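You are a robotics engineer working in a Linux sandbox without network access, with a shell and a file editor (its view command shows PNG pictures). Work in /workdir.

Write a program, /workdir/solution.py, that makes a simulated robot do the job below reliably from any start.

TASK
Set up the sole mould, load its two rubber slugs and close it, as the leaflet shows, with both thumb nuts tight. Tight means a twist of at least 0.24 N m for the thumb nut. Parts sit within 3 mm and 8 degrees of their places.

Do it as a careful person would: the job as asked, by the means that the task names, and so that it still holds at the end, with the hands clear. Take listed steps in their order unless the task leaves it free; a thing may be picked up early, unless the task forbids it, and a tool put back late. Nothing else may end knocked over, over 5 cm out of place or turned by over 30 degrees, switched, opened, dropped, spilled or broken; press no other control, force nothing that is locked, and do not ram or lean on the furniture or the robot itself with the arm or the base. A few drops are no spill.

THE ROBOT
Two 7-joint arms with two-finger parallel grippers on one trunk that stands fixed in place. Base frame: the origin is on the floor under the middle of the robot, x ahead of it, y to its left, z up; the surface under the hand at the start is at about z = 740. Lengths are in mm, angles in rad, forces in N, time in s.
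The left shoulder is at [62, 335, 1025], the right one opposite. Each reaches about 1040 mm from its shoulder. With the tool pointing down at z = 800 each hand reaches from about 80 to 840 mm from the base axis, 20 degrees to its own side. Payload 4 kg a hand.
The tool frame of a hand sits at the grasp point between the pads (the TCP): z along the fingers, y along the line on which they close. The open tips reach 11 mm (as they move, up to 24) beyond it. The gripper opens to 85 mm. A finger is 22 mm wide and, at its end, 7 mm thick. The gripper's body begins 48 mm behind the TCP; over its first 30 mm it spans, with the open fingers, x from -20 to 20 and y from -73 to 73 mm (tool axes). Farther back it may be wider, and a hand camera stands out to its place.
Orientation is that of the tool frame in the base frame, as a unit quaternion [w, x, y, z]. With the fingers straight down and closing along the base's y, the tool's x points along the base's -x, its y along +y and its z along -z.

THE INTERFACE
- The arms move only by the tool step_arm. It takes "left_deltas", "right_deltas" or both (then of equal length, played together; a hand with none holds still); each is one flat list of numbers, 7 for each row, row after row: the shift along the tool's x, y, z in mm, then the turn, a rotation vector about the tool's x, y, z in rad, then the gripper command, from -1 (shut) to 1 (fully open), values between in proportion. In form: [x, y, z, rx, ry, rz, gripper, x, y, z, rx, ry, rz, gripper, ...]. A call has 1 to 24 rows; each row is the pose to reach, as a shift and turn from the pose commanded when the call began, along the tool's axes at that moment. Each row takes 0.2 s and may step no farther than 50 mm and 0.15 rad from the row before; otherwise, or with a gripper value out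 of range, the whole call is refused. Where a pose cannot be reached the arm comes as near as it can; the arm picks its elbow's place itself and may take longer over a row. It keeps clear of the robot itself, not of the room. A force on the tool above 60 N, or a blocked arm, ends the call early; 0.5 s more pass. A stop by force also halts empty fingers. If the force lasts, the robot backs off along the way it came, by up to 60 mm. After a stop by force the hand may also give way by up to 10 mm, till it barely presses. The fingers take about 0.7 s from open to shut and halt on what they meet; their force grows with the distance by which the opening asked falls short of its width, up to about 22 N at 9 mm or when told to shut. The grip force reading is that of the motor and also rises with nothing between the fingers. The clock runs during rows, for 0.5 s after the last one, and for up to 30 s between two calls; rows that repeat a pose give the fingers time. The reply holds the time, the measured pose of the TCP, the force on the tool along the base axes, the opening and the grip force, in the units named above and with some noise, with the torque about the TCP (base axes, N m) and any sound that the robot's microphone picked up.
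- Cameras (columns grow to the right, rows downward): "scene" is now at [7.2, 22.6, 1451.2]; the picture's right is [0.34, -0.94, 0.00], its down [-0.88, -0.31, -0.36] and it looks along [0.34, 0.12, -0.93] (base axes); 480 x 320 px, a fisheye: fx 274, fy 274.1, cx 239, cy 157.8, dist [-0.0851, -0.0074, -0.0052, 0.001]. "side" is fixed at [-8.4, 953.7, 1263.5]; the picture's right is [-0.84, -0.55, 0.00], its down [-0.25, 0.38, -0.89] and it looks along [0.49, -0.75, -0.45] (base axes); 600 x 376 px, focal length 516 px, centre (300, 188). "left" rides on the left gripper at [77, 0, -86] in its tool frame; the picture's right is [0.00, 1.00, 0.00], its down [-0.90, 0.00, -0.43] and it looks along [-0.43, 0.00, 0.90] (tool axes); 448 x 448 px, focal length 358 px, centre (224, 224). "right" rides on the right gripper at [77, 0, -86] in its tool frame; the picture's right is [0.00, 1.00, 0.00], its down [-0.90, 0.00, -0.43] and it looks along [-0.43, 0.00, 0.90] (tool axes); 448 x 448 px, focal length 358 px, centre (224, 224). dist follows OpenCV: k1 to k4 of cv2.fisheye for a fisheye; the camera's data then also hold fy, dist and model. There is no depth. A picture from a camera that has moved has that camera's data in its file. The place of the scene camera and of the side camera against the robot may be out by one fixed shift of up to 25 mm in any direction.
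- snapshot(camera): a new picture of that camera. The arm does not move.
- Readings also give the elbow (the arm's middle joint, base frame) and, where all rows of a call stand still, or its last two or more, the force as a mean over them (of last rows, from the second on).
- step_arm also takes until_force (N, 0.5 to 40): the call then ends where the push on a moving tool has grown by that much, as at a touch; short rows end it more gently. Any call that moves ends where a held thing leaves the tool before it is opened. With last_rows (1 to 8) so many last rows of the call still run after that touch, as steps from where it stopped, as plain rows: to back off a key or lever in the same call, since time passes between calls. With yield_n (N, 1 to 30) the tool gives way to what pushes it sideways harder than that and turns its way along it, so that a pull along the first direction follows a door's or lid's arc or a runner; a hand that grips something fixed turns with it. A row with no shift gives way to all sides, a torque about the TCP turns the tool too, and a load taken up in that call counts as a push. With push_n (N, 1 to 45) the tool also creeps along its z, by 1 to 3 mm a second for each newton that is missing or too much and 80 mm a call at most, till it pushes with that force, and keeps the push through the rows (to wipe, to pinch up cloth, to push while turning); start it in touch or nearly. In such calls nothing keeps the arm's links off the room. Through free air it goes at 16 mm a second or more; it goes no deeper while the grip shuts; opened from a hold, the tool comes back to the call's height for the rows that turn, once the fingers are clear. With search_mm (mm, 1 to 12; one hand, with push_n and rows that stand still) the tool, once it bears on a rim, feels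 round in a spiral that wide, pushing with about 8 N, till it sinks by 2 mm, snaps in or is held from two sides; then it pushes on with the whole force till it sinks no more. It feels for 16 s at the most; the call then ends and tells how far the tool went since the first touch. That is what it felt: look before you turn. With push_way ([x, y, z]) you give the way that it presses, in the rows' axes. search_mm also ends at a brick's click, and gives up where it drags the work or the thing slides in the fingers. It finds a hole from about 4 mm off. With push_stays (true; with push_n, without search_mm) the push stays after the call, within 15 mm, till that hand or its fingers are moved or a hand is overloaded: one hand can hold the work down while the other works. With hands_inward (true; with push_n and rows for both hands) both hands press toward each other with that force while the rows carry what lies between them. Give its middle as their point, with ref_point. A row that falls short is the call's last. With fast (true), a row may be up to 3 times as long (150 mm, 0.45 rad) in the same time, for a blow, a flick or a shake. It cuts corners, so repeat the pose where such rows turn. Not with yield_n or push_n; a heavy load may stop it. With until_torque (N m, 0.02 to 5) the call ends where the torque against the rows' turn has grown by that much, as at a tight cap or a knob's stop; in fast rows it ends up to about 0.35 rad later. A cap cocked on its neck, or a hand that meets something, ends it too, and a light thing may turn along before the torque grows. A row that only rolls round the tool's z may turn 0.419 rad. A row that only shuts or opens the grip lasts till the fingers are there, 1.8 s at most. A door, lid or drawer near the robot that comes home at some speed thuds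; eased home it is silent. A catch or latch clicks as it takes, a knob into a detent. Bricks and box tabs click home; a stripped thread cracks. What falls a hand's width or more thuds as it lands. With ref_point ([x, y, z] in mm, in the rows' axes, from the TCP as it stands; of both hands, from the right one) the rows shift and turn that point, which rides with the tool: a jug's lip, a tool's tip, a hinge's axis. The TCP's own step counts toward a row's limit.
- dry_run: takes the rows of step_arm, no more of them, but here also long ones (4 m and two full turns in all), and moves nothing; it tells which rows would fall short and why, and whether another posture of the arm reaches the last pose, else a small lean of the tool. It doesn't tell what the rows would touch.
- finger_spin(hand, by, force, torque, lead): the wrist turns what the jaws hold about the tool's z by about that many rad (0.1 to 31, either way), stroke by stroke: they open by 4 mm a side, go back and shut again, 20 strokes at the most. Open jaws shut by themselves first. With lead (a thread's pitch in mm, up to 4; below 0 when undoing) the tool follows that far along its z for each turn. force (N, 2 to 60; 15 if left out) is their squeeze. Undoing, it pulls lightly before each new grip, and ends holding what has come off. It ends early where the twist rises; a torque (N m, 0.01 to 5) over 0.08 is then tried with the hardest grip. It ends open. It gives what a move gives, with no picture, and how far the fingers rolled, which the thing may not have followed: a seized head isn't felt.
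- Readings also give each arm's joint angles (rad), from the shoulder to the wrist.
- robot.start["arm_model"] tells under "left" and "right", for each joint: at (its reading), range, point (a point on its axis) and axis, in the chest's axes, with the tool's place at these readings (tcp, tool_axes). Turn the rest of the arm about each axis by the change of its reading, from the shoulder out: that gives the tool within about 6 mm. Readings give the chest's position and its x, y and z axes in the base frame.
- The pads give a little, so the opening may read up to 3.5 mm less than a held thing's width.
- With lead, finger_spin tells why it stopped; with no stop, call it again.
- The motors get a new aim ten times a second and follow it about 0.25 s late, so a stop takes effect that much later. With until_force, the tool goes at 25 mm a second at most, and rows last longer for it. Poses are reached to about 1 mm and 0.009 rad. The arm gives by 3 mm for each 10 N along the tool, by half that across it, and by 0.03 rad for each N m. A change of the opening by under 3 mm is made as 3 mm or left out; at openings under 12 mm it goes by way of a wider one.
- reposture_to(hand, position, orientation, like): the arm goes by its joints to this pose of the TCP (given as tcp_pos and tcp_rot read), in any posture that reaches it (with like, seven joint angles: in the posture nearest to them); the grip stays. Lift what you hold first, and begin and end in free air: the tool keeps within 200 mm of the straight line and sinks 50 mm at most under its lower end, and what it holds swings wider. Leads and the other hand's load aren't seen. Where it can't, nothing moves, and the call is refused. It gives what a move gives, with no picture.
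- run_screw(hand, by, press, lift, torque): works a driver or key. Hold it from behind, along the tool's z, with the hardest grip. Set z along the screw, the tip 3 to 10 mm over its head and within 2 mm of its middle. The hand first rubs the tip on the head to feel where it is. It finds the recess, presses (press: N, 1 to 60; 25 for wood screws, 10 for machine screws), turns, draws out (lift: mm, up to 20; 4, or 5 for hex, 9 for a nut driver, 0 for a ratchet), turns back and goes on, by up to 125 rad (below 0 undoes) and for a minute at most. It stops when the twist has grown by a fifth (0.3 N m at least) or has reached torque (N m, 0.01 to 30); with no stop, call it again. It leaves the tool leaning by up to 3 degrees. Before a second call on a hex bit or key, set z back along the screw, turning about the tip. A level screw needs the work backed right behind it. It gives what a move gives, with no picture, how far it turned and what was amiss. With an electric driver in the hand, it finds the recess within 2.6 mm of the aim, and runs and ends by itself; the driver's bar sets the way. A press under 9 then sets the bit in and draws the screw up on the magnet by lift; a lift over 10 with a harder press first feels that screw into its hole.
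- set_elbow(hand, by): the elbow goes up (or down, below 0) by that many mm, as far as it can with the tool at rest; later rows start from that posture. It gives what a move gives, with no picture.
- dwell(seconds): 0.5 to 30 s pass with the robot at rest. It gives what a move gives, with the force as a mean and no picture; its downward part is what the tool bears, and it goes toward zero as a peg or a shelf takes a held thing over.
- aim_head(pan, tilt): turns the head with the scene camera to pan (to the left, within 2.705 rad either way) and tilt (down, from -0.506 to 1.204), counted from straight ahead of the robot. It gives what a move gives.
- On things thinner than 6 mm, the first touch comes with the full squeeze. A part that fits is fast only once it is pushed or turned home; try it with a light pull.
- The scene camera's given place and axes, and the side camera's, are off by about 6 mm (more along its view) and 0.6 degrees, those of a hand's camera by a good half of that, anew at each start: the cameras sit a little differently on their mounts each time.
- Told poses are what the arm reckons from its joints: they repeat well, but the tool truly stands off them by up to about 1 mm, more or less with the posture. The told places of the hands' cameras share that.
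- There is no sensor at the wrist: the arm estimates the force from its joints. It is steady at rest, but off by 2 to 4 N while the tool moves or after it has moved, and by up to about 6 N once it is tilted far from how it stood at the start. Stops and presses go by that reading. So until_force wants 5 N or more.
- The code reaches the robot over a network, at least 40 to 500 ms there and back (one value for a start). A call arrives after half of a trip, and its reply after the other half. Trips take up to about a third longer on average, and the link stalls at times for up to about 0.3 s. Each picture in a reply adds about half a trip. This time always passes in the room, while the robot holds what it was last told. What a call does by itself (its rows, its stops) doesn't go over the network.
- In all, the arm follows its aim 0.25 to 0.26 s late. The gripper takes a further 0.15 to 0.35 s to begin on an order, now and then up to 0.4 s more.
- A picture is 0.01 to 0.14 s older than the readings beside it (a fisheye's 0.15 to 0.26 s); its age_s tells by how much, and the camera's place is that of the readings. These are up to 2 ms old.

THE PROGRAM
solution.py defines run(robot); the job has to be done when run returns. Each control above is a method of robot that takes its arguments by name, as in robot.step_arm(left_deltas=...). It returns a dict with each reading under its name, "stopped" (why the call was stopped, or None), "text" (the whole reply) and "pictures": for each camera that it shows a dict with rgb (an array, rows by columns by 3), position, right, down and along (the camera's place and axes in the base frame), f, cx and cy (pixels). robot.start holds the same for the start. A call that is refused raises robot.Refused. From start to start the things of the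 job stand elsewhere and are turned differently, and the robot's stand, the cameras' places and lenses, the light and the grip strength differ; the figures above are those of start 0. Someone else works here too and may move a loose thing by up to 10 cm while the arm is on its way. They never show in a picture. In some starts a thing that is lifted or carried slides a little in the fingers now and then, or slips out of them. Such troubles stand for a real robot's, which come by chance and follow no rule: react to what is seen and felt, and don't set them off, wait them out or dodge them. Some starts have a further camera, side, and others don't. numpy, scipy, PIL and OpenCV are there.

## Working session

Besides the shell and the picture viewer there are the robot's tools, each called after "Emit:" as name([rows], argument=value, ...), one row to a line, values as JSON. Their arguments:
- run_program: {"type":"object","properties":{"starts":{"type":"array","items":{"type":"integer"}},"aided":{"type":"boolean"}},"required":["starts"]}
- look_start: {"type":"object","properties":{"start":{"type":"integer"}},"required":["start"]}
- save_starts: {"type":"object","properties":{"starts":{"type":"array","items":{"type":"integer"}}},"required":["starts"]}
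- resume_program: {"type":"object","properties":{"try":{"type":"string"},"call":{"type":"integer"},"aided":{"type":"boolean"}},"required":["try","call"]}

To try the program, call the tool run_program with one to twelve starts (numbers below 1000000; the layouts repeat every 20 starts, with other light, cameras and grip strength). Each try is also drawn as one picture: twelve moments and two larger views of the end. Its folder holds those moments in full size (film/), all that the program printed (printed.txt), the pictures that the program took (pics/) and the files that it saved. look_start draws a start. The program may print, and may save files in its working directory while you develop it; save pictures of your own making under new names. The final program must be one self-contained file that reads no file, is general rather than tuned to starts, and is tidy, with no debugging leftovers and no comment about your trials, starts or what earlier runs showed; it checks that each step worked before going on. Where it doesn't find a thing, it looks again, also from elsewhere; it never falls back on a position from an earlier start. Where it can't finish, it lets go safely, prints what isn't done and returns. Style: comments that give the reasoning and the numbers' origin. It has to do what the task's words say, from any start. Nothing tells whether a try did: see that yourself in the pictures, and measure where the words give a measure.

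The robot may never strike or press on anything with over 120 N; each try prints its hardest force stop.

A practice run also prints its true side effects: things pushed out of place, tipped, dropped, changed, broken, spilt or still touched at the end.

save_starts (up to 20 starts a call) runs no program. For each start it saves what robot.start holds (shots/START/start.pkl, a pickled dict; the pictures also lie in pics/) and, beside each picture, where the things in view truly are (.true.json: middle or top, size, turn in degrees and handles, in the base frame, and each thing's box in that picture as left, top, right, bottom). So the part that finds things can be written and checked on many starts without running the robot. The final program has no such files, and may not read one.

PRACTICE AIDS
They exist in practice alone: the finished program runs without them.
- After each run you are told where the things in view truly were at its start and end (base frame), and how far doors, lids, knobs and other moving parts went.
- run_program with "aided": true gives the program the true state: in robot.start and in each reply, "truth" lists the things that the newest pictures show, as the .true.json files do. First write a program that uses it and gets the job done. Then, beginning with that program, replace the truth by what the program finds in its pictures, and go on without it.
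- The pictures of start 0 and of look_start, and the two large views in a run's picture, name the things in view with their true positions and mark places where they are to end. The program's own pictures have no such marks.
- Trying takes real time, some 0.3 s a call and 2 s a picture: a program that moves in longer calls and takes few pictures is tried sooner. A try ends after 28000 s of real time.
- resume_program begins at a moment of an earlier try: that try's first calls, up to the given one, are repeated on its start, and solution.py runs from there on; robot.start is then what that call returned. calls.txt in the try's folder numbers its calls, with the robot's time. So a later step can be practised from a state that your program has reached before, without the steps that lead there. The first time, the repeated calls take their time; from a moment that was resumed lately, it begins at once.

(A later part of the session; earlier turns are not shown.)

```bash
cd /workdir; cat src/c_vision.py
```

```text
# ----------------------------------------------------------------------------
# Matching models to hand-camera pictures
# ----------------------------------------------------------------------------
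TABLE = 740.0

# A material's colour is a stretch in the plane of log(red / green) and
# log(blue / green), after the table's green has been brought to TABLE_GREEN:
# its two ends, its width, and the range of its green level. Metals run from
# pale in a highlight to deep in the shade.
TABLE_GREEN = (-0.24, -0.205, 140)
COLOURS = {
    "stripe": ((0.7, -0.08), (1.0, -0.1), 0.12, (15, 200)),
    "red": ((0.7, -0.2), (1.3, -0.3), 0.15, (8, 200)),
    "blue": ((-0.35, 0.45), (-0.7, 0.9), 0.15, (10, 220)),
    "brass": ((0.08, -0.5), (0.24, -1.2), 0.10, (20, 400)),
    "copper": ((0.27, -0.33), (0.65, -0.85), 0.07, (25, 400)),
    "wood": ((0.15, -0.24), (0.20, -0.36), 0.05, (40, 240)),
    "rubber": ((0.09, -0.09), (0.17, -0.18), 0.04, (50, 240)),
    "silver": ((-0.07, -0.01), (0.0, 0.01), 0.035, (70, 400)),
    "black": ((-0.1, -0.04), (0.0, 0.03), 0.03, (15, 125)),
    "steel": ((-0.12, -0.08), (0.0, 0.03), 0.05, (30, 400)),
    "streak": ((-0.13, -0.10), (0.02, 0.02), 0.04, (45, 400)),
    "table": ((-0.27, -0.25), (-0.18, -0.15), 0.05, (40, 240)),
}
RANDOM = np.random.default_rng(0)
BINS = 8  # edges are sorted by direction, 22.5 degrees to a bin


def tip(width):
    """How far the fingertips stand beyond the TCP: each swings on a 57 mm link."""
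    return 24.3 - 57 + np.sqrt(57 ** 2 - ((width - 12) / 2) ** 2)


def finger_solids(width):
    """Pads, their backs and the links, in tool axes, measured in pictures of the hand."""
    y, z = width / 2, tip(width)
    solids = []
    for side in (-1, 1):
        links = [(y, z - 37.5), (y + 16, z - 37.5), (y + 33, z - 44), (68, -90), (6, -80)]
        solids += [block((-11, 11), (side * y, side * (y + 7.5)), (z - 37.5, z)),
                   block((-7.5, 7.5), (side * (y + 7.5), side * (y + 14)), (z - 37.5, z - 6)),
                   Solid([(x, side * b, c) for b, c in links for x in ((-15, 15) if c > z - 40 else (-20, 20))])]
    return solids


def pad_edges(width):
    """The clearest lines of the two pads, as rows of edges in tool axes."""
    z0, z1, rows = tip(width) - 37.5, tip(width), []
    lines = [((11, 1.4, z0 + 3), (11, 1.4, z1 - 2)), ((11, 6.55, z0 + 3), (11, 6.55, z1 - 2)),
             ((11, 2.4, z0), (11, 5.6, z0)), ((-6, 0, z1), (6, 0, z1)), ((-8, 0, z0), (8, 0, z0)),
             ((-11, 0, z0 + 3), (-11, 0, z1 - 5))]
    for (one, other), side in itertools.product(lines, (-1, 1)):
        points = (np.linspace(one, other, 8) + (0, width / 2, 0)) * (1, side, 1)
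        rows += [np.r_[point, unit(points[-1] - points[0]), -UP, -UP, 0] for point in points]
    return np.array(rows)


def colour_gains(images):
    """Gains that bring the table, the one large green thing in view, to its standard colour."""
    pixels = np.vstack([image[::4, ::4].reshape(-1, 3) for image in images]).astype(float) + 1
    red, green, blue = pixels[(pixels[:, 1] > 1.1 * pixels[:, [0, 2]].max(1)) & (pixels[:, 1] > 50)].T
    standard = np.exp([TABLE_GREEN[0], 0, TABLE_GREEN[1]]) * TABLE_GREEN[2]
    return standard / np.median(green) / (np.median(red / green), 1, np.median(blue / green))


class View:
    """One picture of a hand camera. Its hand holds the camera's pose in tool axes and its colour gains."""

    def __init__(self, picture, hand):
        self.picture = picture
        self.hand, self.tool, self.width = hand, hand.pose.copy(), hand.width
        self.image, self.f = np.asarray(picture["rgb"]), picture["f"]
        self.centre = np.array([picture["cx"], picture["cy"]]) - 0.5
        self.limit = np.array(self.image.shape[1::-1]) - 1
        self.colours = {}
        self.find_edges()
        self.clear()

    @property
    def pose(self):
        return self.tool @ self.hand.camera

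    def find_edges(self):
        """Thin colour edges to a fraction of a pixel and, by direction, the nearest one to each pixel."""
        image = cv2.GaussianBlur(self.image.astype(np.float32), (0, 0), 0.7)
        gx, gy = cv2.Scharr(image, -1, 1, 0) / 32, cv2.Scharr(image, -1, 0, 1) / 32
        xx, yy, xy = dot(gx, gx), dot(gy, gy), 2 * dot(gx, gy)
        strength = np.sqrt((xx + yy + np.hypot(xx - yy, xy)) / 2)
        a, b = cv2.GaussianBlur(xx - yy, (0, 0), 1), cv2.GaussianBlur(xy, (0, 0), 1)
        steady, angle = np.sqrt(np.hypot(a, b)), np.arctan2(b, a) / 2
        v, u = np.indices(strength.shape, np.float32)
        nx, ny = np.cos(angle), np.sin(angle)
        far_back, back, ahead, far_ahead = [cv2.remap(strength, u + s * nx, v + s * ny, cv2.INTER_LINEAR)
                                            for s in (-2.5, -1, 1, 2.5)]
        # The median is the grain. The rim of a soft shadow is a ramp, not a ridge.
        floor = 1.8 * np.median(steady) + 0.012 * image.mean(2)
        on = (strength > back) & (strength >= ahead) & (steady > floor)
        on &= strength - np.minimum(far_back, far_ahead) > 0.7 * floor
        _, labels, stats, _ = cv2.connectedComponentsWithStats(on.astype(np.uint8))
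        on &= stats[labels, cv2.CC_STAT_AREA] >= 4
        s = (ahead - back) / (2 * np.maximum(2 * strength - back - ahead, 1e-6))
        exact = np.dstack([u + s * nx, v + s * ny])
        self.nearest = np.full((BINS, *on.shape, 2), 127, np.int8)  # the way there, in 1/8 px
        for i in range(BINS):
            chosen = on & (np.cos(2 * (angle - i * np.pi / BINS)) > np.cos(2 * np.pi / BINS))
            if chosen.any():
                _, labels = cv2.distanceTransformWithLabels((~chosen).astype(np.uint8), cv2.DIST_L2, 5,
                                                            labelType=cv2.DIST_LABEL_PIXEL)
                way = exact[chosen][labels - 1] - np.dstack([u, v])
                self.nearest[i] = np.clip(np.round(8 * way), -127, 127)

    def colour(self, name):
        """How well each pixel fits a material, from 0 to 1."""
        if name not in self.colours:
            one, other, width, (dark, bright) = COLOURS[name]
            image = cv2.GaussianBlur(self.image.astype(np.float32), (0, 0), 1.2) * self.hand.gains
            logs = np.log(image + 6)
            off, stretch = logs[..., ::2] - logs[..., 1:2] - one, np.subtract(other, one)
            off -= np.clip(off @ stretch / (stretch @ stretch), 0, 1)[..., None] * stretch
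            fits = np.exp(-dot(off, off) / (2 * width ** 2)) * (image[..., 1] > dark) * (image[..., 1] < bright)
            if name in ("silver", "steel", "streak"):  # where these shine, they go beyond the camera's range
                fits[(self.image.max(2) > 248) & (self.image.min(2) > 200)] = 1
            if name == "streak":
                # A guide pin is as grey as the base and the mats, but stands out from them.
                # A median over thrice its width leaves only the ground that it lies on.
                off = logs - np.log(cv2.medianBlur(self.image, 51) * self.hand.gains + 6)
                shine = off.mean(2)
                fits *= np.clip(np.maximum(shine, 0) / 0.25 + norm(off - shine[..., None]) / 0.07 - 0.4, 0, 1)
            # A survey holds two dozen views, so each keeps only its last two maps.
            self.colours = dict([*self.colours.items(), (name, fits.astype(np.float16))][-2:])
        return self.colours[name]

    def clear(self):
        """Forget all that was drawn into the view but the fingers."""
        self.depth = np.full(self.image.shape[:2], 5000, np.float32)
        self.draw(finger_solids(self.width), self.tool, 1.0)

    def draw(self, solids, T, grow=0.0):
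        """Enter solids in the depth map, which tells what is hidden behind them."""
        M = inv(T) @ self.pose
        for solid in solids:
            corners = apply(inv(M), solid.corners)
            pixels = corners[:, :2] / np.maximum(corners[:, 2:], 1) * self.f + self.centre
            u0, v0 = np.clip(pixels.min(0) - 4, 0, self.limit).astype(int)
            u1, v1 = np.clip(pixels.max(0) + 4, 0, self.limit).astype(int)
            if u0 < u1 and v0 < v1 and corners[:, 2].max() > 1:
                v, u = np.mgrid[v0:v1 + 1:2, u0:u1 + 1:2] + 0.5
                rays = np.dstack([(np.dstack([u, v]) - self.centre) / self.f, np.ones(u.shape)])
                enter, leave = solid.span(M[:3, 3], rays @ M[:3, :3].T, grow)
                hits = np.where((enter < leave) & (enter > 0), enter, 5000).repeat(2, 0).repeat(2, 1)
                window = self.depth[v0:v1 + 1, u0:u1 + 1]
                np.minimum(window, hits[:window.shape[0], :window.shape[1]], out=window)

    def pixels(self, points):
        """For points in the camera's axes: place in the picture, nearest pixel, and whether in sight."""
        exact = points[..., :2] / np.maximum(points[..., 2:], 1) * self.f + self.centre
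        whole = np.clip(np.rint(exact), 0, self.limit).astype(int)
        u, v = whole[..., 0], whole[..., 1]
        seen = (u > 2) & (v > 2) & (u < self.limit[0] - 2) & (v < self.limit[1] - 2) & (points[..., 2] > 30)
        return exact, whole, seen & (self.depth[v, u] > points[..., 2] - 3)

    def sees(self, points):
        return self.pixels(apply(inv(self.pose), points))[2]

    def match(self, edges, poses):
        """Compare model edges with the picture's, for many poses at once.

        For each pose and edge: whether it is in sight, the distance to the
        nearest edge of the same direction and the part of it across the edge
        (pixels), the point, and how the edge moves in the picture as that
        point moves (camera axes).
        """
        M = inv(self.pose) @ poses
        turned = M[:, :3, :3].transpose(0, 2, 1)
        points, ways = edges[:, :3] @ turned + M[:, None, :3, 3], edges[:, 3:6] @ turned
        eye = -(turned @ M[:, :3, 3:])[..., 0]
        facing = ((eye @ edges[:, 6:9].T > dot(edges[:, :3], edges[:, 6:9]))
                  | (eye @ edges[:, 9:12].T > dot(edges[:, :3], edges[:, 9:12])))
        across = np.cross(points, ways)
        barrel = edges[:, 12] > 0
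        if barrel.any():
            # The line of sight grazes a barrel a little short of its widest.
            radius, aside, way = edges[barrel, 12:], across[:, barrel], ways[:, barrel]
            near = np.minimum(radius / np.maximum(norm(aside), 1e-6)[..., None], 1)
            points[:, barrel] += radius * (unit(aside) * np.sqrt(1 - near ** 2) + np.cross(unit(aside), way) * near)
            across[:, barrel] = np.cross(points[:, barrel], way)
            facing[:, barrel] = near[..., 0] < 0.3
        across /= np.maximum(norm(across[..., :2]), 1e-6)[..., None]
        exact, whole, seen = self.pixels(points)
        bins = np.rint(np.arctan2(across[..., 1], across[..., 0]) * BINS / np.pi).astype(int) % BINS
        way = self.nearest[bins, whole[..., 1], whole[..., 0]] / 8 + whole - exact
        miss = dot(way, across[..., :2])
        distance = np.sqrt(miss ** 2 + 0.3 * np.maximum(dot(way, way) - miss ** 2 - 0.5, 0))
        return facing & seen, distance, miss, points, across * self.f / np.maximum(points[..., 2:], 1)

    def tint(self, shape, skin, poses):
        """Summed colour fit and count of the skin points that face upwards and are in sight.

        Metal sides mirror the green table, so only upper faces show a part's own colour.
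        """
        M = inv(self.pose) @ poses
        turned = M[:, :3, :3].transpose(0, 2, 1)
        points = skin[:, :3] @ turned + M[:, None, :3, 3]
        _, whole, seen = self.pixels(points)
        seen &= (poses[:, 2, :3] @ skin[:, 3:].T > 0.7) & (dot(skin[:, 3:] @ turned, unit(points)) < -0.3)
        return (self.colour(shape.colour)[whole[..., 1], whole[..., 0]] * seen).sum(1, dtype=float), seen.sum(1)


def unhidden(shape, T, view):
    """The edges that the thing does not hide from this view by itself."""
    edges = shape.edges
    ways = apply(inv(T), view.pose[:3, 3]) - edges[:, :3]
    free = np.ones(len(edges), bool)
    for solid in shape.solids:
        enter, leave = solid.span(edges[:, :3], unit(ways), -0.6)
        free &= (enter > leave) | (leave < 3) | ((edges[:, 12] > 0) & (enter < 0))
    return edges[free]


def agreement(distance, scale):
    return 1 / (1 + (distance / scale) ** 2) ** 2


def pull(view, edges, poses, scale):
    """One view's share of a least-squares step.

    Returns weights, misses, and their slopes against a move of the thing
    (base axes, about its middle) and against a move of the camera (its axes).
    """
    seen, distance, miss, points, slope = view.match(edges, poses)
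    # Neighbouring edge points share their errors: a view counts as some 40 readings.
    weight = seen * agreement(distance, scale) / scale ** 2 * 40 / np.maximum(seen.sum(1, keepdims=True), 40)
    middle = apply(inv(view.pose), poses[:, None, :3, 3])
    to_base = view.pose[:3, :3].T
    moved = np.concatenate([slope @ to_base, np.radians(np.cross(points - middle, slope)) @ to_base], -1)
    return weight, miss, moved, points, slope


def stepped(poses, steps):
    out = poses.copy()
    out[:, :3, 3] += steps[:, :3]
    out[:, :3, :3] = spin(steps[:, 3:]) @ poses[:, :3, :3]
    return out


def offsets(poses, others):
    return np.hstack([poses[:, :3, 3] - others[:, :3, 3],
                      rotvec(poses[:, :3, :3] @ others[:, :3, :3].transpose(0, 2, 1))])


def stiffness(give, axes=np.eye(3)):
    """The weight of what is known beforehand: give is its spread in x, y, z and about them."""
    frame = np.kron(np.eye(2), axes)
    return frame @ np.diag(1 / np.square(give, dtype=float)) @ frame.T


def fit(views, edges, poses, known, scales, anchors=None):
    """Draw poses onto the pictures' edges, reaching less far (in pixels) at each step."""
    anchors = poses if anchors is None else anchors
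    for scale in scales:
        lhs, rhs = known, offsets(anchors, poses) @ known
        for view, some in zip(views, edges):
            weight, miss, moved, _, _ = pull(view, some, poses, scale)
            weighted = (moved * weight[..., None]).transpose(0, 2, 1)
            lhs, rhs = lhs + weighted @ moved, rhs + (weighted @ miss[..., None])[..., 0]
        poses = stepped(poses, np.linalg.solve(lhs, rhs[..., None])[..., 0])
    return poses


def rate(shape, views, edges, skin, poses, scale):
    """Share of a thing's edges that the pictures show, and share of its skin with the right colour."""
    hits = count = tinted = area = 0
    for view, some in zip(views, edges):
        seen, distance = view.match(some, poses)[:2]
        hits, count = hits + (seen * agreement(distance, scale)).sum(1), count + seen.sum(1)
        a, b = view.tint(shape, skin, poses)
        tinted, area = tinted + a, area + b
    # Leaning, a bright part mirrors the room; it is large enough to be known by its outline.
    mirrors = (shape.colour == "silver") * (abs(poses[:, 2, :3]).max(1) < 0.99)
    return hits / np.maximum(count, 0.2 * len(edges[0]) + 1), np.maximum(tinted / np.maximum(area, 1), 0.4 * mirrors)


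def thinned(rows, n):
    return rows[RANDOM.permutation(len(rows))[:n]]


def scatter(T, n, spread, axes=np.eye(3)):
    """T itself and n - 1 random poses round it."""
    steps = (RANDOM.normal(size=(n, 6)) * spread) @ np.kron(np.eye(2), axes).T
    steps[0] = 0
    return stepped(np.repeat(T[None], n, axis=0), steps)


def best_of(shape, views, seeds, known, anchors=None, scale=1.8):
    """Let many guesses settle on a sample of the edges, and keep the best."""
    up = seeds[0, 2, :3]
    edges = [thinned(shape.edges[np.maximum(shape.edges[:, 6:9] @ up, shape.edges[:, 9:12] @ up) > -0.8], 130)]
    edges, skin = edges * len(views), thinned(shape.skin[shape.skin[:, 3:] @ up > 0.3], 80)
    poses = fit(views, edges, seeds, known, (8, 6, 4, 3, 2, 2), anchors)
    outline, tint = rate(shape, views, edges, skin, poses, scale)
    return poses[np.argmax(outline * (0.3 + tint))]


def refine(shape, views, T, known, anchor=None, scale=1.8):
    """The exact pose near T, with the ratings of its outline and its colour."""
    edges = [unhidden(shape, T, view) for view in views]
    poses = fit(views, edges, T[None], known, np.array([1.7, 1.1, 0.8, 0.6, 0.6]) * scale,
                None if anchor is None else anchor[None])
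    outline, tint = rate(shape, views, edges, shape.skin, poses, scale)
    return poses[0], outline[0], tint[0]
```

```bash
cd /workdir; cat src/d_scene.py
```

```text
# ----------------------------------------------------------------------------
# What stands where
# ----------------------------------------------------------------------------
PARTS = (LID, SILVER, RED, TOE, HEEL, INSERT, NUT, SLUG, COLLAR, GUIDE_PIN, CORE_PIN)
PLATES = {INSERT: (0, 0), HEEL: (-42, 0), TOE: (38, 0)}  # with their centres of weight, as drawn
TABLE_AREA = ((120, -620), (1000, 900))  # all that the hands can reach or sweep
FLAT = stiffness((20, 20, 0.05, 0.02, 0.02, 20))
FREE = stiffness((15, 15, 3, 10, 10, 20))
ON_SIDE, UPSIDE_DOWN = turn(y=90), turn(x=180)
ON_BACK = {SILVER: turn(x=-90), RED: turn(x=90)}  # a half on its straight outer face


class Thing:
    def __init__(self, shape, T, score=1.0):
        self.shape, self.pose, self.score = shape, T, score
        self.balked = []  # tool poses in which the fingers have failed to get round it

    @property
    def place(self):
        return self.pose[:3, 3]

    @property
    def bottom(self):
        return self.pose[2, 3] - self.shape.depth(self.pose)

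    def contains(self, points):
        local = apply(inv(self.pose), points)
        return any((local @ solid.planes[:, :3].T + solid.planes[:, 3] < 0).all(1).any()
                   for solid in self.shape.solids)

    def distance(self, other):
        return norm(apply(self.pose, self.shape.edges[:, None, :3]) - apply(other.pose, other.shape.edges[:, :3])).min()

    def overlaps(self, other):
        return any(a.contains(apply(b.pose, [solid.corners.mean(0) for solid in b.shape.solids]))
                   for a, b in ((self, other), (other, self)))


class Relief:
    """The height of the table and the given things over a grid."""

    def __init__(self, things, area=TABLE_AREA, step=3.0):
        self.low, self.step = np.array(area[0], float), step
        self.grid = np.dstack(np.meshgrid(*[np.arange(a, b, step) for a, b in zip(*area)], indexing="ij"))
        self.height = np.full(self.grid.shape[:2], TABLE, np.float32)
        self.widened = {}
        for thing in things:
            for solid in thing.shape.solids:
                corners = apply(thing.pose, solid.corners)
                window = tuple(slice(a.min(), a.max() + 1) for a in self.cells(corners))
                above = np.insert(self.grid[window], 2, 2000, axis=2)
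                enter, leave = solid.span(apply(inv(thing.pose), above), -thing.pose[2, :3])
                self.height[window] = np.maximum(self.height[window], np.where(enter < leave, 2000 - enter, 0))

    def cells(self, points):
        index = np.clip(np.rint((points[..., :2] - self.low) / self.step), 0, np.array(self.height.shape) - 1)
        return index[..., 0].astype(int), index[..., 1].astype(int)

    def disc(self, radius):
        return cv2.getStructuringElement(cv2.MORPH_ELLIPSE, (2 * int(round(radius / self.step)) + 1,) * 2)

    def under(self, points, margin=0):
        """The greatest height within margin of each point."""
        if margin not in self.widened:
            self.widened[margin] = cv2.dilate(self.height, self.disc(margin))
        return self.widened[margin][self.cells(points)]

    def headroom(self, poses, points, margin):
        """For each pose, the least height over the relief of some points that ride on it."""
        points = points @ poses[:, :3, :3].transpose(0, 2, 1) + poses[:, None, :3, 3]
        return (points[..., 2] - self.under(points, margin)).min(1)

    def floor(self):
        """The heights without what is too narrow to lie on, such as pins and racks."""
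        return cv2.morphologyEx(self.height, cv2.MORPH_OPEN, self.disc(16))


def around(point, radius):
    return np.maximum(point[:2] - radius, TABLE_AREA[0]), np.minimum(point[:2] + radius, TABLE_AREA[1])


def rests(shape):
    """The ways in which a thing may be found: right way up, on its side or straight edge, upside down."""
    every = np.eye(4), ON_BACK.get(shape, inv(ON_SIDE) if shape is TOE else ON_SIDE), UPSIDE_DOWN
    return every[:3 if shape in (NUT, *PLATES) else 1 if shape is LID else 2]


def on_side(T):
    return abs(T[2, 2]) < 0.64


def shown(view, thing):
    """The share of a thing that a view has in sight."""
    points = apply(thing.pose, thing.shape.edges[::3, :3])
    return view.sees(points[points[:, 2] >= np.median(points[:, 2]) - 0.5]).mean()


def best_views(views, thing, count=4):
    worth = [shown(view, thing) / norm(view.pose[:3, 3] - thing.place) for view in views]
    return [views[i] for i in np.argsort(worth)[::-1][:count] if worth[i] > 0.3 * max(worth)]


def colour_map(colour, views, points):
    """How well a grid of points shows a colour; near views count most."""
    total, count = np.zeros((2, *points.shape[:-1]), np.float32)
    for view in views:
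        local = apply(inv(view.pose), points)
        _, whole, seen = view.pixels(local)
        weight = seen * (250 / np.maximum(norm(local), 100)) ** 2
        total += weight * view.colour(colour)[whole[..., 1], whole[..., 0]]
        count += weight
    return total / np.maximum(count, 0.3)


def peaks(values, disc, count):
    """The cells of a map's highest local maxima."""
    cells = np.argwhere((values == cv2.dilate(values, disc)) & (values > 0.12))
    return sorted(map(tuple, cells), key=lambda cell: -values[cell])[:count]


def lay_pins(relief, spots):
    """Poses of a guide pin on its side, for rows of x, y and heading.

    It often leans on an edge, so each gets the slope that lets it sink lowest.
    """
    along, slopes = np.linspace(-26, 26, 14), np.array(sorted(range(-38, 39, 2), key=abs))
    headings = spin(spots[:, 2:] * UP)
    ground = relief.under(spots[:, None, :2] + along[:, None] * headings[:, None, :2, 0])
    heights = (ground[:, None] - np.outer(np.tan(np.radians(slopes)), along)).max(-1) + 5 / np.cos(np.radians(slopes))
    poses = np.tile(np.eye(4), (len(spots), 1, 1))
    poses[:, :3, :3] = headings @ spin(np.outer(90 - slopes, (0, 1, 0)))[heights.argmin(1)]
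    poses[:, :3, 3] = np.c_[spots[:, :2], heights.min(1)]
    return poses


def streaks(views, poses):
    """How clearly a streak fills the whole barrel of each guide pin, and stops beside it and at its ends.

    Its flanks mirror the ground, which leaves it no outline to match. Seen
    end on it hardly shines, so such views count less.
    """
    # 36 probes on it, 20 beside it and 12 beyond it: along the pin, across it, and towards the camera.
    probes = np.array([*itertools.product(np.linspace(-25.5, 25.5, 12), (-2.5, 0, 2.5), [4.5]),
                       *itertools.product(np.linspace(-24, 24, 5), (-7, -5, 5, 7), [0]),
                       *itertools.product((-35, -32, -29, 29, 32, 35), (-1.5, 1.5), [4.5])])
    places, ways, total, count = poses[:, :3, 3], poses[:, :3, 2], 0, 0
    for view in views:
        across = np.cross(ways, unit(view.pose[:3, 3] - places))
        axes = np.stack([ways, unit(across), np.cross(unit(across), ways)], axis=1)
        _, whole, seen = view.pixels(apply(inv(view.pose), places[:, None] + probes @ axes))
        weight = np.where(np.arange(len(probes)) < 36, seen, seen[:, :36].mean(1, keepdims=True)) * dot(across, across)[:, None]
        total, count = total + weight * view.colour("streak")[whole[..., 1], whole[..., 0]], count + weight
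    on, beside, beyond = np.split(total / np.maximum(count, 0.5), (36, 56), axis=1)
    on = np.sort(on.reshape(-1, 12, 3).mean(2)) @ np.linspace(1 / 6, 0, 12)  # its dullest stretches count most
    return (on - 0.7 * beside.mean(1) - 0.6 * beyond.mean(1)) / (0.4 + 0.6 * on)


def fallen_pins(views, relief, free):
    """Likely poses of a guide pin on its side, from every heading at each free cell that shines."""
    shines = np.max([colour_map("streak", views, np.dstack([relief.grid, relief.under(relief.grid, margin) + 7]))
                     for margin in (0, 12)], axis=0)
    cells = free & (shines > 0.15)
    best, poses = np.zeros(free.shape, np.float32), np.tile(np.eye(4), (*free.shape, 1, 1))
    for yaw in range(0, 180, 8):
        tried, values = np.zeros_like(poses), np.zeros_like(best)
        tried[cells] = lay_pins(relief, at_height(relief.grid[cells], yaw))
        values[cells] = streaks(views, tried[cells])
        poses[values > best], best = tried[values > best], np.maximum(best, values)
    return [poses[cell] for cell in peaks(best, relief.disc(15), 6)]


def settle_pin(views, guess, ground):
    """A random search, ever closer round the best spots so far."""
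    spots = np.r_[guess[:2, 3], heading(guess[:3, 2])][None]
    for spread in (4, 2, 1, 0.5):
        spots = np.vstack([spots, spots[RANDOM.integers(len(spots), size=600)] + RANDOM.normal(size=(600, 3)) * (1, 1, 2) * spread])
        values = streaks(views, lay_pins(ground, spots))
        spots = spots[np.argsort(-values)[:12]]
    T = lay_pins(ground, spots[:1])[0]
    # With what little outline there is, a pin adds up to over 0.86; lettering or a strip of mat stays under 0.8.
    outline = refine(GUIDE_PIN, views, T, stiffness((1, 1, 0.5, 1, 1, 1)), scale=2.2)[1]
    return Thing(GUIDE_PIN, T, 0.58 * (values.max() + outline))


def guesses(shape, rest, views, relief, free):
    """Likely poses on the free cells of a relief: where a map of the thing's colour fits its plan."""
    if shape is GUIDE_PIN and on_side(rest):
        return fallen_pins(views, relief, free)
    skin = apply(rest, shape.skin[shape.skin[:, 3:] @ rest[2, :3] > 0.7, :3])
    level = relief.floor() + shape.depth(rest)
    period = 180 if on_side(rest) else shape.repeats
    reach = max(norm(skin[:, :2]).max(), 1)
    colour = "streak" if shape is GUIDE_PIN else shape.colour
    colour = free * colour_map(colour, views, np.dstack([relief.grid, level + skin[:, 2].mean()]))
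    best, yaws = np.zeros((2, *level.shape), np.float32)
    half = int(reach / relief.step) + 4
    for yaw in np.arange(0, max(period, 1), np.clip(400 / reach, 4, 30)):
        inside = np.zeros((2 * half + 1,) * 2, np.float32)
        inside[tuple((np.rint(apply(turn(z=yaw), skin)[:, :2] / relief.step).astype(int) + half).T)] = 1
        inside = cv2.morphologyEx(inside, cv2.MORPH_CLOSE, relief.disc(shape.step * 0.6))
        beside = cv2.dilate(inside, relief.disc(10)) - cv2.dilate(inside, relief.disc(4))
        values = cv2.filter2D(colour, -1, inside / inside.sum() - 0.7 * beside / beside.sum())
        yaws[values > best], best = yaw, np.maximum(best, values)
    return [shift(*relief.grid[cell], level[cell]) @ turn(z=yaws[cell]) @ rest
            for cell in peaks(best, relief.disc(np.clip(reach / 2, 6, 20)), 4 if shape.repeats else 10)]


def tumbled(shape, views, held, others):
    """Likely poses of a half or the lid that fell from about the pose held, and may be propped up anyhow.

    A random search, in which each pose is let down until it touches and is rated by its outline.
    """
    ground = Relief(others, around(held[:3, 3], 320), 2)
    points = thinned(shape.edges[:, :3], 150)
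    poses, values = held[None], np.zeros(1)
    for spread, scale in [(1, 6)] * 30 + [(0.2, 5)] * 6 + [(0.1, 4)] * 3:
        edges = [thinned(shape.edges, 70)] * len(views)
        seeds = np.repeat(held[None], 1500, axis=0) if spread == 1 else poses[RANDOM.integers(len(poses), size=1500)]
        steps = RANDOM.standard_t(5, (1500, 6)) * (40, 40, 0, 22, 16, 14) * spread
        seeds = stepped(seeds, steps @ np.kron(np.eye(2), held[:3, :3]).T)
        seeds[:, 2, 3] -= ground.headroom(seeds, points, 0)
        poses, values = np.r_[poses, seeds], np.r_[values, rate(shape, views, edges, shape.skin[:1], seeds, scale)[0]]
        best = np.argsort(-values)[:200]
        poses, values = poses[best], values[best]
    return [best_of(shape, views, poses[i::3], FREE) for i in range(3)]


def score(outline, tint):
    return outline * min(1.0, 0.25 + 1.5 * tint)


def levelled(T):
    """The nearest pose with one of the thing's own axes straight up or down."""
    axis = T[:3, 2]
    T = pose(T[:3, 3], spin(swing(axis, unit(axis * ((1, 1, 0) if on_side(T) else UP)))) @ T[:3, :3])
    return T @ turn(z=wrap(4 * heading(T[2])) / 4) if on_side(T) else T


def wrong_face(thing, views):
    """Whether a plate lies the other way up than its pose says, which its outline hardly tells.

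    Tread and size mark give the middle of the upper face a contrast of 0.3
    or more; the plain underside has under 0.15.
    """
    patch = np.array(list(itertools.product(np.arange(-7.5, 8, 0.75), repeat=2))) + PLATES[thing.shape]
    for view in views[::-1]:
        facing = unit(apply(inv(thing.pose), view.pose[:3, 3]))[2]
        points = apply(thing.pose, at_height(patch, 10 * (facing > 0)) - thing.shape.origin)
        _, whole, seen = view.pixels(apply(inv(view.pose), points))
        if seen.mean() > 0.8 and abs(facing) > 0.4:
            image = cv2.GaussianBlur(view.image[..., 1].astype(np.float32), (0, 0), 0.7)
            dark, bright = np.percentile(image[whole[seen, 1], whole[seen, 0]], (7, 93))
            note('face', thing, views=[view], contrast=1 - dark / bright, facing=facing)  #DEV
            return (dark < 0.78 * bright) != (facing > 0)
    return False


def in_hole(shape, T, others):
    return shape in (CORE_PIN, GUIDE_PIN) and not on_side(T) and any(
        (norm(apply(other.pose, other.shape.holes)[:, :2] - T[:2, 3]) < 4).any() for other in others)


def settle(shape, views, guess, others):
    """Search round a rough pose for a thing that rests on the table or on the others.

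    Height and lean show poorly in a picture, but a thing must have support:
    it lies flat on one of the levels under it or leans across a step.
    """
    ground = Relief(others, around(guess[:3, 3], shape.radius + 45), 1.5)
    if shape is GUIDE_PIN and on_side(guess):
        return settle_pin(views, guess, ground)
    points = np.vstack([shape.edges[:, :3], shape.skin[:, :3]])
    flat, n, slack = levelled(guess), 24 if shape.repeats == 0 else 80, 2 + shape.radius / 15
    near = norm(ground.grid - guess[:2, 3]) < shape.radius + 4
    found = []

    def seeds_round(T, count, tilt):
        seeds = scatter(T, count, (slack, slack, 0, tilt, tilt, 6))
        if shape.repeats == 360 or (on_side(flat) and shape is NUT):
            seeds[1::2] = seeds[1::2] @ turn(*180 * flat[2, :3])  # end for end
        return seeds

    levels, cells = np.unique(np.r_[ground.floor()[near], ground.height[near]].round(1), return_counts=True)
    for level in levels[cells > 0.08 * cells.sum()]:
        seeds = seeds_round(raised(flat, level + shape.depth(flat) - flat[2, 3]), n, 0)
        T, *ratings = refine(shape, views, best_of(shape, views, seeds, FLAT), FLAT)
        # It needs its middle over the level and nothing higher under it.
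        sunk = 0 if in_hole(shape, T, others) else np.percentile(ground.under(apply(T, points)), 85) - level
        fault = max(sunk, level - ground.under(T[:3, 3], int(shape.radius / 4) + 1))
        found.append(Thing(shape, T, score(*ratings) + 0.04 - 0.02 * max(fault, 0)))
    if np.ptp(ground.height[near]) > 2:
        seeds = np.r_[seeds_round(guess, n, 3), seeds_round(flat, 4 * n, 6 if shape.radius > 60 else 22)]
        seeds[1:, 2, 3] -= ground.headroom(seeds[1:], points, 0)
        T, *ratings = refine(shape, views, best_of(shape, views, seeds, FREE), FREE)
        placed = apply(T, points)
        air = placed[:, 2] - ground.under(placed, 2)
        feet = cv2.convexHull(placed[air < max(air.min(), 0) + 3.5, :2].astype(np.float32))
        toppling = -cv2.pointPolygonTest(feet, tuple(T[:2, 3]), True)
        sunk = 0 if in_hole(shape, T, others) else -ground.headroom(T[None], 0.85 * points, 0)[0]
        found.append(Thing(shape, T, score(*ratings) - 0.02 * max(air.min() - 1, 2 * sunk - 2, toppling / 2 - 1, 0)))
    return max(found, key=lambda thing: thing.score)


def sighting(view, edges, T, known, error):
    """A pose in the camera's axes and the root of its weight; error adds what the picture cannot tell."""
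    weight, _, moved = [a[0] for a in pull(view, edges, T[None], 0.7)[:3]]
    spread = np.linalg.inv(moved.T * weight @ moved + known) + np.diag(np.repeat(error, 3)) ** 2
    return view, inv(view.pose) @ T, np.linalg.inv(np.linalg.cholesky(spread))


def sight_pads(hand, views):
    """Where the hand's own open fingers stand from its camera. In the mean of many pictures only they are sharp."""
    view = View({**views[-1].picture, "rgb": np.mean([view.image for view in views], axis=0)}, hand)
    view.tool, view.depth[:] = views[-1].tool, 5000
    edges, known = pad_edges(np.mean([view.width for view in views])), stiffness((5, 5, 5, 0.3, 0.3, 0.3))
    poses = fit([view], [edges], scatter(view.tool, 400, (4, 4, 4, 0, 0, 0)), known, (8, 6, 4, 3, 2, 1.5, 1, 1))
    ratings = agreement(view.match(edges, poses)[1], 1.5).mean(1)
    if ratings.max() < 0.5:
        raise Trouble(f"the {hand.side} camera does not make out its fingers")
    hand.pads = sighting(view, edges, poses[ratings.argmax()], known, (0.1, 0.3))
    hand.camera = inv(hand.pads[1])


def calibrate(hands, views, fixtures):
    """Solve for the cameras' seats on their mounts together with the places of some fixtures.

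    A mount is out by some 3 mm and 0.35 degrees. The pads fix it near the
    fingers. Farther off, each picture tells where a fixture stands from the
    camera, and pictures from different sides agree only if the mount is right.
    """
    loose, sightings = stiffness((8, 8, 8, 0.7, 0.7, 2)), []
    for (i, thing), view in itertools.product(enumerate(fixtures), views):
        if shown(view, thing) > 0.7:
            seeds = scatter(thing.pose, 40, (4, 4, 2, 0, 0, 0.5))
            T, outline, _ = refine(thing.shape, [view], best_of(thing.shape, [view], seeds, loose), loose)
            if outline > 0.45:
                sightings.append((i, *sighting(view, unhidden(thing.shape, T, view), T, loose, (0.7, 0.1))))

    def unpack(x):
        steps = np.zeros((len(fixtures), 6))
        steps[:, [0, 1, 5]] = x[12:].reshape(-1, 3)
        return ({hand: hand.told_camera @ pose(row[:3], spin(row[3:])) for hand, row in zip(hands, x[:12].reshape(2, 6))},
                stepped(np.array([thing.pose for thing in fixtures]), steps))

    def misses(x):
        cameras, poses = unpack(x)
        pairs = [(poses[i], *rest) for i, *rest in sightings] + [(hand.pads[0].tool, *hand.pads) for hand in hands]
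        return np.concatenate([x[:12] / np.tile([4, 4, 4, 0.3, 0.3, 0.3], 2), x[12:] / 20] + [
            root @ offsets((view.tool @ cameras[view.hand] @ seen)[None], T[None])[0] for T, view, seen, root in pairs])

    errors = [inv(hand.told_camera) @ hand.camera for hand in hands]
    x = np.concatenate([np.r_[E[:3, 3], rotvec(E[:3, :3])] for E in errors] + [np.zeros(3 * len(fixtures))])
    cameras, poses = unpack(least_squares(misses, x, loss="cauchy", f_scale=2).x)
    for hand in hands:
        hand.camera = cameras[hand]
    for thing, T in zip(fixtures, poses):
        thing.pose = T
    return sightings  #DEV


def sight_rim(view, T, diameter):
    """By how much a level hole lies off the place T where it is expected."""
    rim = Shape("rim", None, 1.2).mark(circle(diameter / 2, n=32), 0).edges
    found = fit([view], [rim], T[None], stiffness((0.8, 0.8, 0.02, 0.01, 0.01, 0.01)), (3, 2, 1.5, 1.2, 1.2))
    seen, distance = view.match(rim, found)[:2]
    note('rim', off=found[0, :3, 3] - T[:3, 3], seen=seen.mean(), fits=(seen * agreement(distance, 1.8)).mean())  #DEV
    return (found[0, :3, 3] - T[:3, 3]) * ((seen * agreement(distance, 1.8)).mean() > 0.2)


def search(shape, views, guess, spread, n):
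    """Find a large, flat fixture near a guess."""
    near = best_views(views, Thing(shape, guess), 7)
    if not near:
        return Thing(shape, guess, 0.0)
    skin = thinned(shape.skin[shape.skin[:, 5] > 0.7], 100)
    # A long edge fits at many places along it, so each direction is then searched by itself.
    for x, y, yaw in ((spread, spread, 4), (2.4 * spread, 1, 0.3), (1, spread / 2, 1)):
        seeds = scatter(guess, 10 * n, (x, y, 0, 0, 0, yaw), guess[:3, :3])
        tinted, area = np.sum([view.tint(shape, skin, seeds) for view in near], axis=0)
        seeds = np.r_[guess[None], seeds[np.argsort(-tinted / (area + 20))[:n]], seeds[1:n]]
        guess = best_of(shape, near, seeds, FLAT, scale=3)
    T, *ratings = refine(shape, near, guess, FLAT, scale=3)
    return Thing(shape, T, score(*ratings))


def find_base(views):
    """The base, or None. It is known by its red stripe, and may lie on either side of it."""
    relief = Relief([])
    found = [search(BASE, views, guess @ flip, 8, 15) for flip in (np.eye(4), shift(y=-120) @ turn(z=180))
             for guess in guesses(BASE, np.eye(4), views, relief, relief.height > 0)]
    return max((thing for thing in found if thing.score > 0.5), key=lambda thing: thing.score, default=None)


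class Scene:
    def __init__(self):
        self.fixtures = []  # base, mats, racks, leaflet
        self.fitted = {}    # for each filled seat, its part
        self.loose = []
        self.missed = []    # things that a closer look did not find
        self.rim = None     # the table's edges, as lines with outward normals

    def things(self, without=None):
        return [thing for thing in (*self.fixtures, *self.fitted.values(), *self.loose) if thing is not without]

    def kind(self, shape):
        """The loose things of a shape, the surest first."""
        return sorted((thing for thing in self.loose if thing.shape is shape), key=lambda thing: -thing.score)

    def fixture(self, shape):
        return next((thing for thing in self.fixtures if thing.shape is shape), None)

    def draw(self, views, things):
        for view in views:
            view.clear()
            for thing in things:
                if thing.shape is not MAT:
                    view.draw(thing.shape.solids, thing.pose)

    def on_table(self, points, margin=0):
        return np.all([points[..., :2] @ line[:2] + line[2] < -margin for line in self.rim], axis=0)

    def find_fixtures(self, hands, views):
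        """Find the table's edges and the base, then the rest of the station round it."""
        def beside(shape, x, y, z, spread, n):
            guess = raised(self.mould(), TABLE - self.mould()[2, 3]) @ shift(x, y, z) @ pose(shape.origin)
            return search(shape, views, guess, spread, n)

        self.draw(views, [])
        relief = Relief([])
        green = colour_map("table", views, np.dstack([relief.grid, relief.height])) > 0.5
        green = cv2.morphologyEx(green.astype(np.uint8), cv2.MORPH_OPEN, relief.disc(12)) > 0
        self.rim = ConvexHull(relief.grid[green]).equations
        base = find_base(views)
        if not base:
            raise Trouble("the mould's base is not in sight")
        self.fixtures = [base]
        # The station keeps its plan; these places, in the mould's axes, are only where each search begins.
        self.fixtures += [beside(CORE_RACK, 290, 30, 9, 8, 40), beside(GUIDE_RACK, 290, 85, 9, 8, 40)]
        calibrate(hands, views, self.fixtures)
        mats = [beside(MAT, x, -40, 0, 15, 50) for x in (-290, 290)]
        rest = Thing(LID_REST, mats[0].pose @ shift(0, 85, 8))
        self.fixtures += [*mats, rest, beside(LEAFLET, 25, 160, 0, 25, 100)]

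    def sharpen(self, hands, views):
        """With pictures from all sides, the cameras' mounts and the fixtures come out to about 1 mm."""
        self.draw(views, [self.fixture(LEAFLET)])
        calibrate(hands, views, self.fixtures[:3])
        for thing in self.fixtures:
            if thing.shape in (MAT, LEAFLET):
                thing.pose = refine(thing.shape, best_views(views, thing, 8), thing.pose, FLAT, scale=2.5)[0]
        self.fixture(LID_REST).pose = self.fixture(MAT).pose @ shift(0, 85, 8)

    def mould(self):
        """The axes in which the parts are drawn."""
        return self.fixture(BASE).pose @ pose(-BASE.origin)

    def move_mould(self, T):
        """The base stands loose; what is fitted goes with it."""
        move = T @ inv(self.fixture(BASE).pose)
        for thing in (self.fixture(BASE), *self.fitted.values()):
            thing.pose = move @ thing.pose

    def racked_pins(self):
        """Where guide pins would stand in the racks; pictures have to confirm them."""
        return [Thing(GUIDE_PIN, rack.pose @ shift(x, y, GUIDE_PIN.origin[2] - rack.shape.origin[2]))
                for rack in self.fixtures if rack.shape is GUIDE_RACK for x, y in RACK_HOLES]

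    def discover(self, views, shapes, area=TABLE_AREA):
        """Add the things of these shapes that the views show in an area."""
        self.draw(views, self.things())
        # Parts of like colour and size compete for the same patch; large ones go first.
        for (colour, _), alike in itertools.groupby(shapes, lambda shape: (shape.colour, shape.repeats == 0)):
            relief = Relief(self.things(), area)
            taken = self.things() + [Thing(HANDLE, thing.pose) for thing in self.things() if thing.shape is LID]
            taken = [thing for thing in taken if thing.shape.colour == colour or thing.shape is LEAFLET]
            free = (Relief(taken, area).under(relief.grid, 4) == TABLE) & self.on_table(relief.grid)
            found = []
            for shape in alike:
                for rest in rests(shape):
                    for guess in guesses(shape, rest, views, relief, free):
                        near = best_views(views, Thing(shape, guess))
                        if near:
                            found.append(settle(shape, near, guess, self.things()))
            found = [thing for thing in found
                     if not any(other.shape is thing.shape and other.overlaps(thing) for other in self.fitted.values())]
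            # A guide pin is too slim to have landed on its end, unless in a hole.
            found = [thing for thing in found if thing.shape is not GUIDE_PIN or on_side(thing.pose)
                     or in_hole(GUIDE_PIN, thing.pose, self.things())]
            for thing in found:
                # One picture alone leaves much room for a chance likeness.
                thing.score -= 0.25 * max(1.4 - sum(shown(view, thing) for view in views), 0)
                # Any strip of their colour looks like these on edge, and a place that has misled once may do so again.
                thing.score -= 0.15 * ((thing.shape in (COLLAR, *PLATES, *ON_BACK) and on_side(thing.pose)) + sum(
                    other.shape is thing.shape and norm(other.place - thing.place) < 12 for other in self.missed))
            for thing in sorted(found, key=lambda thing: -thing.score):
                rivals = [other for other in self.loose if other.overlaps(thing)]
                if self.on_table(thing.place, 5) and all(other.shape.radius < thing.shape.radius / 2 for other in rivals):
                    note('cand', thing, views=best_views(views, thing)[:2], quiet=thing.score < 0.4)  #DEV
                    if thing.score > max([0.5] + [other.score for other in rivals]):
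                        self.loose = [other for other in self.loose if other not in rivals] + [thing]
                        for view in views:
                            view.draw(thing.shape.solids, thing.pose)
```

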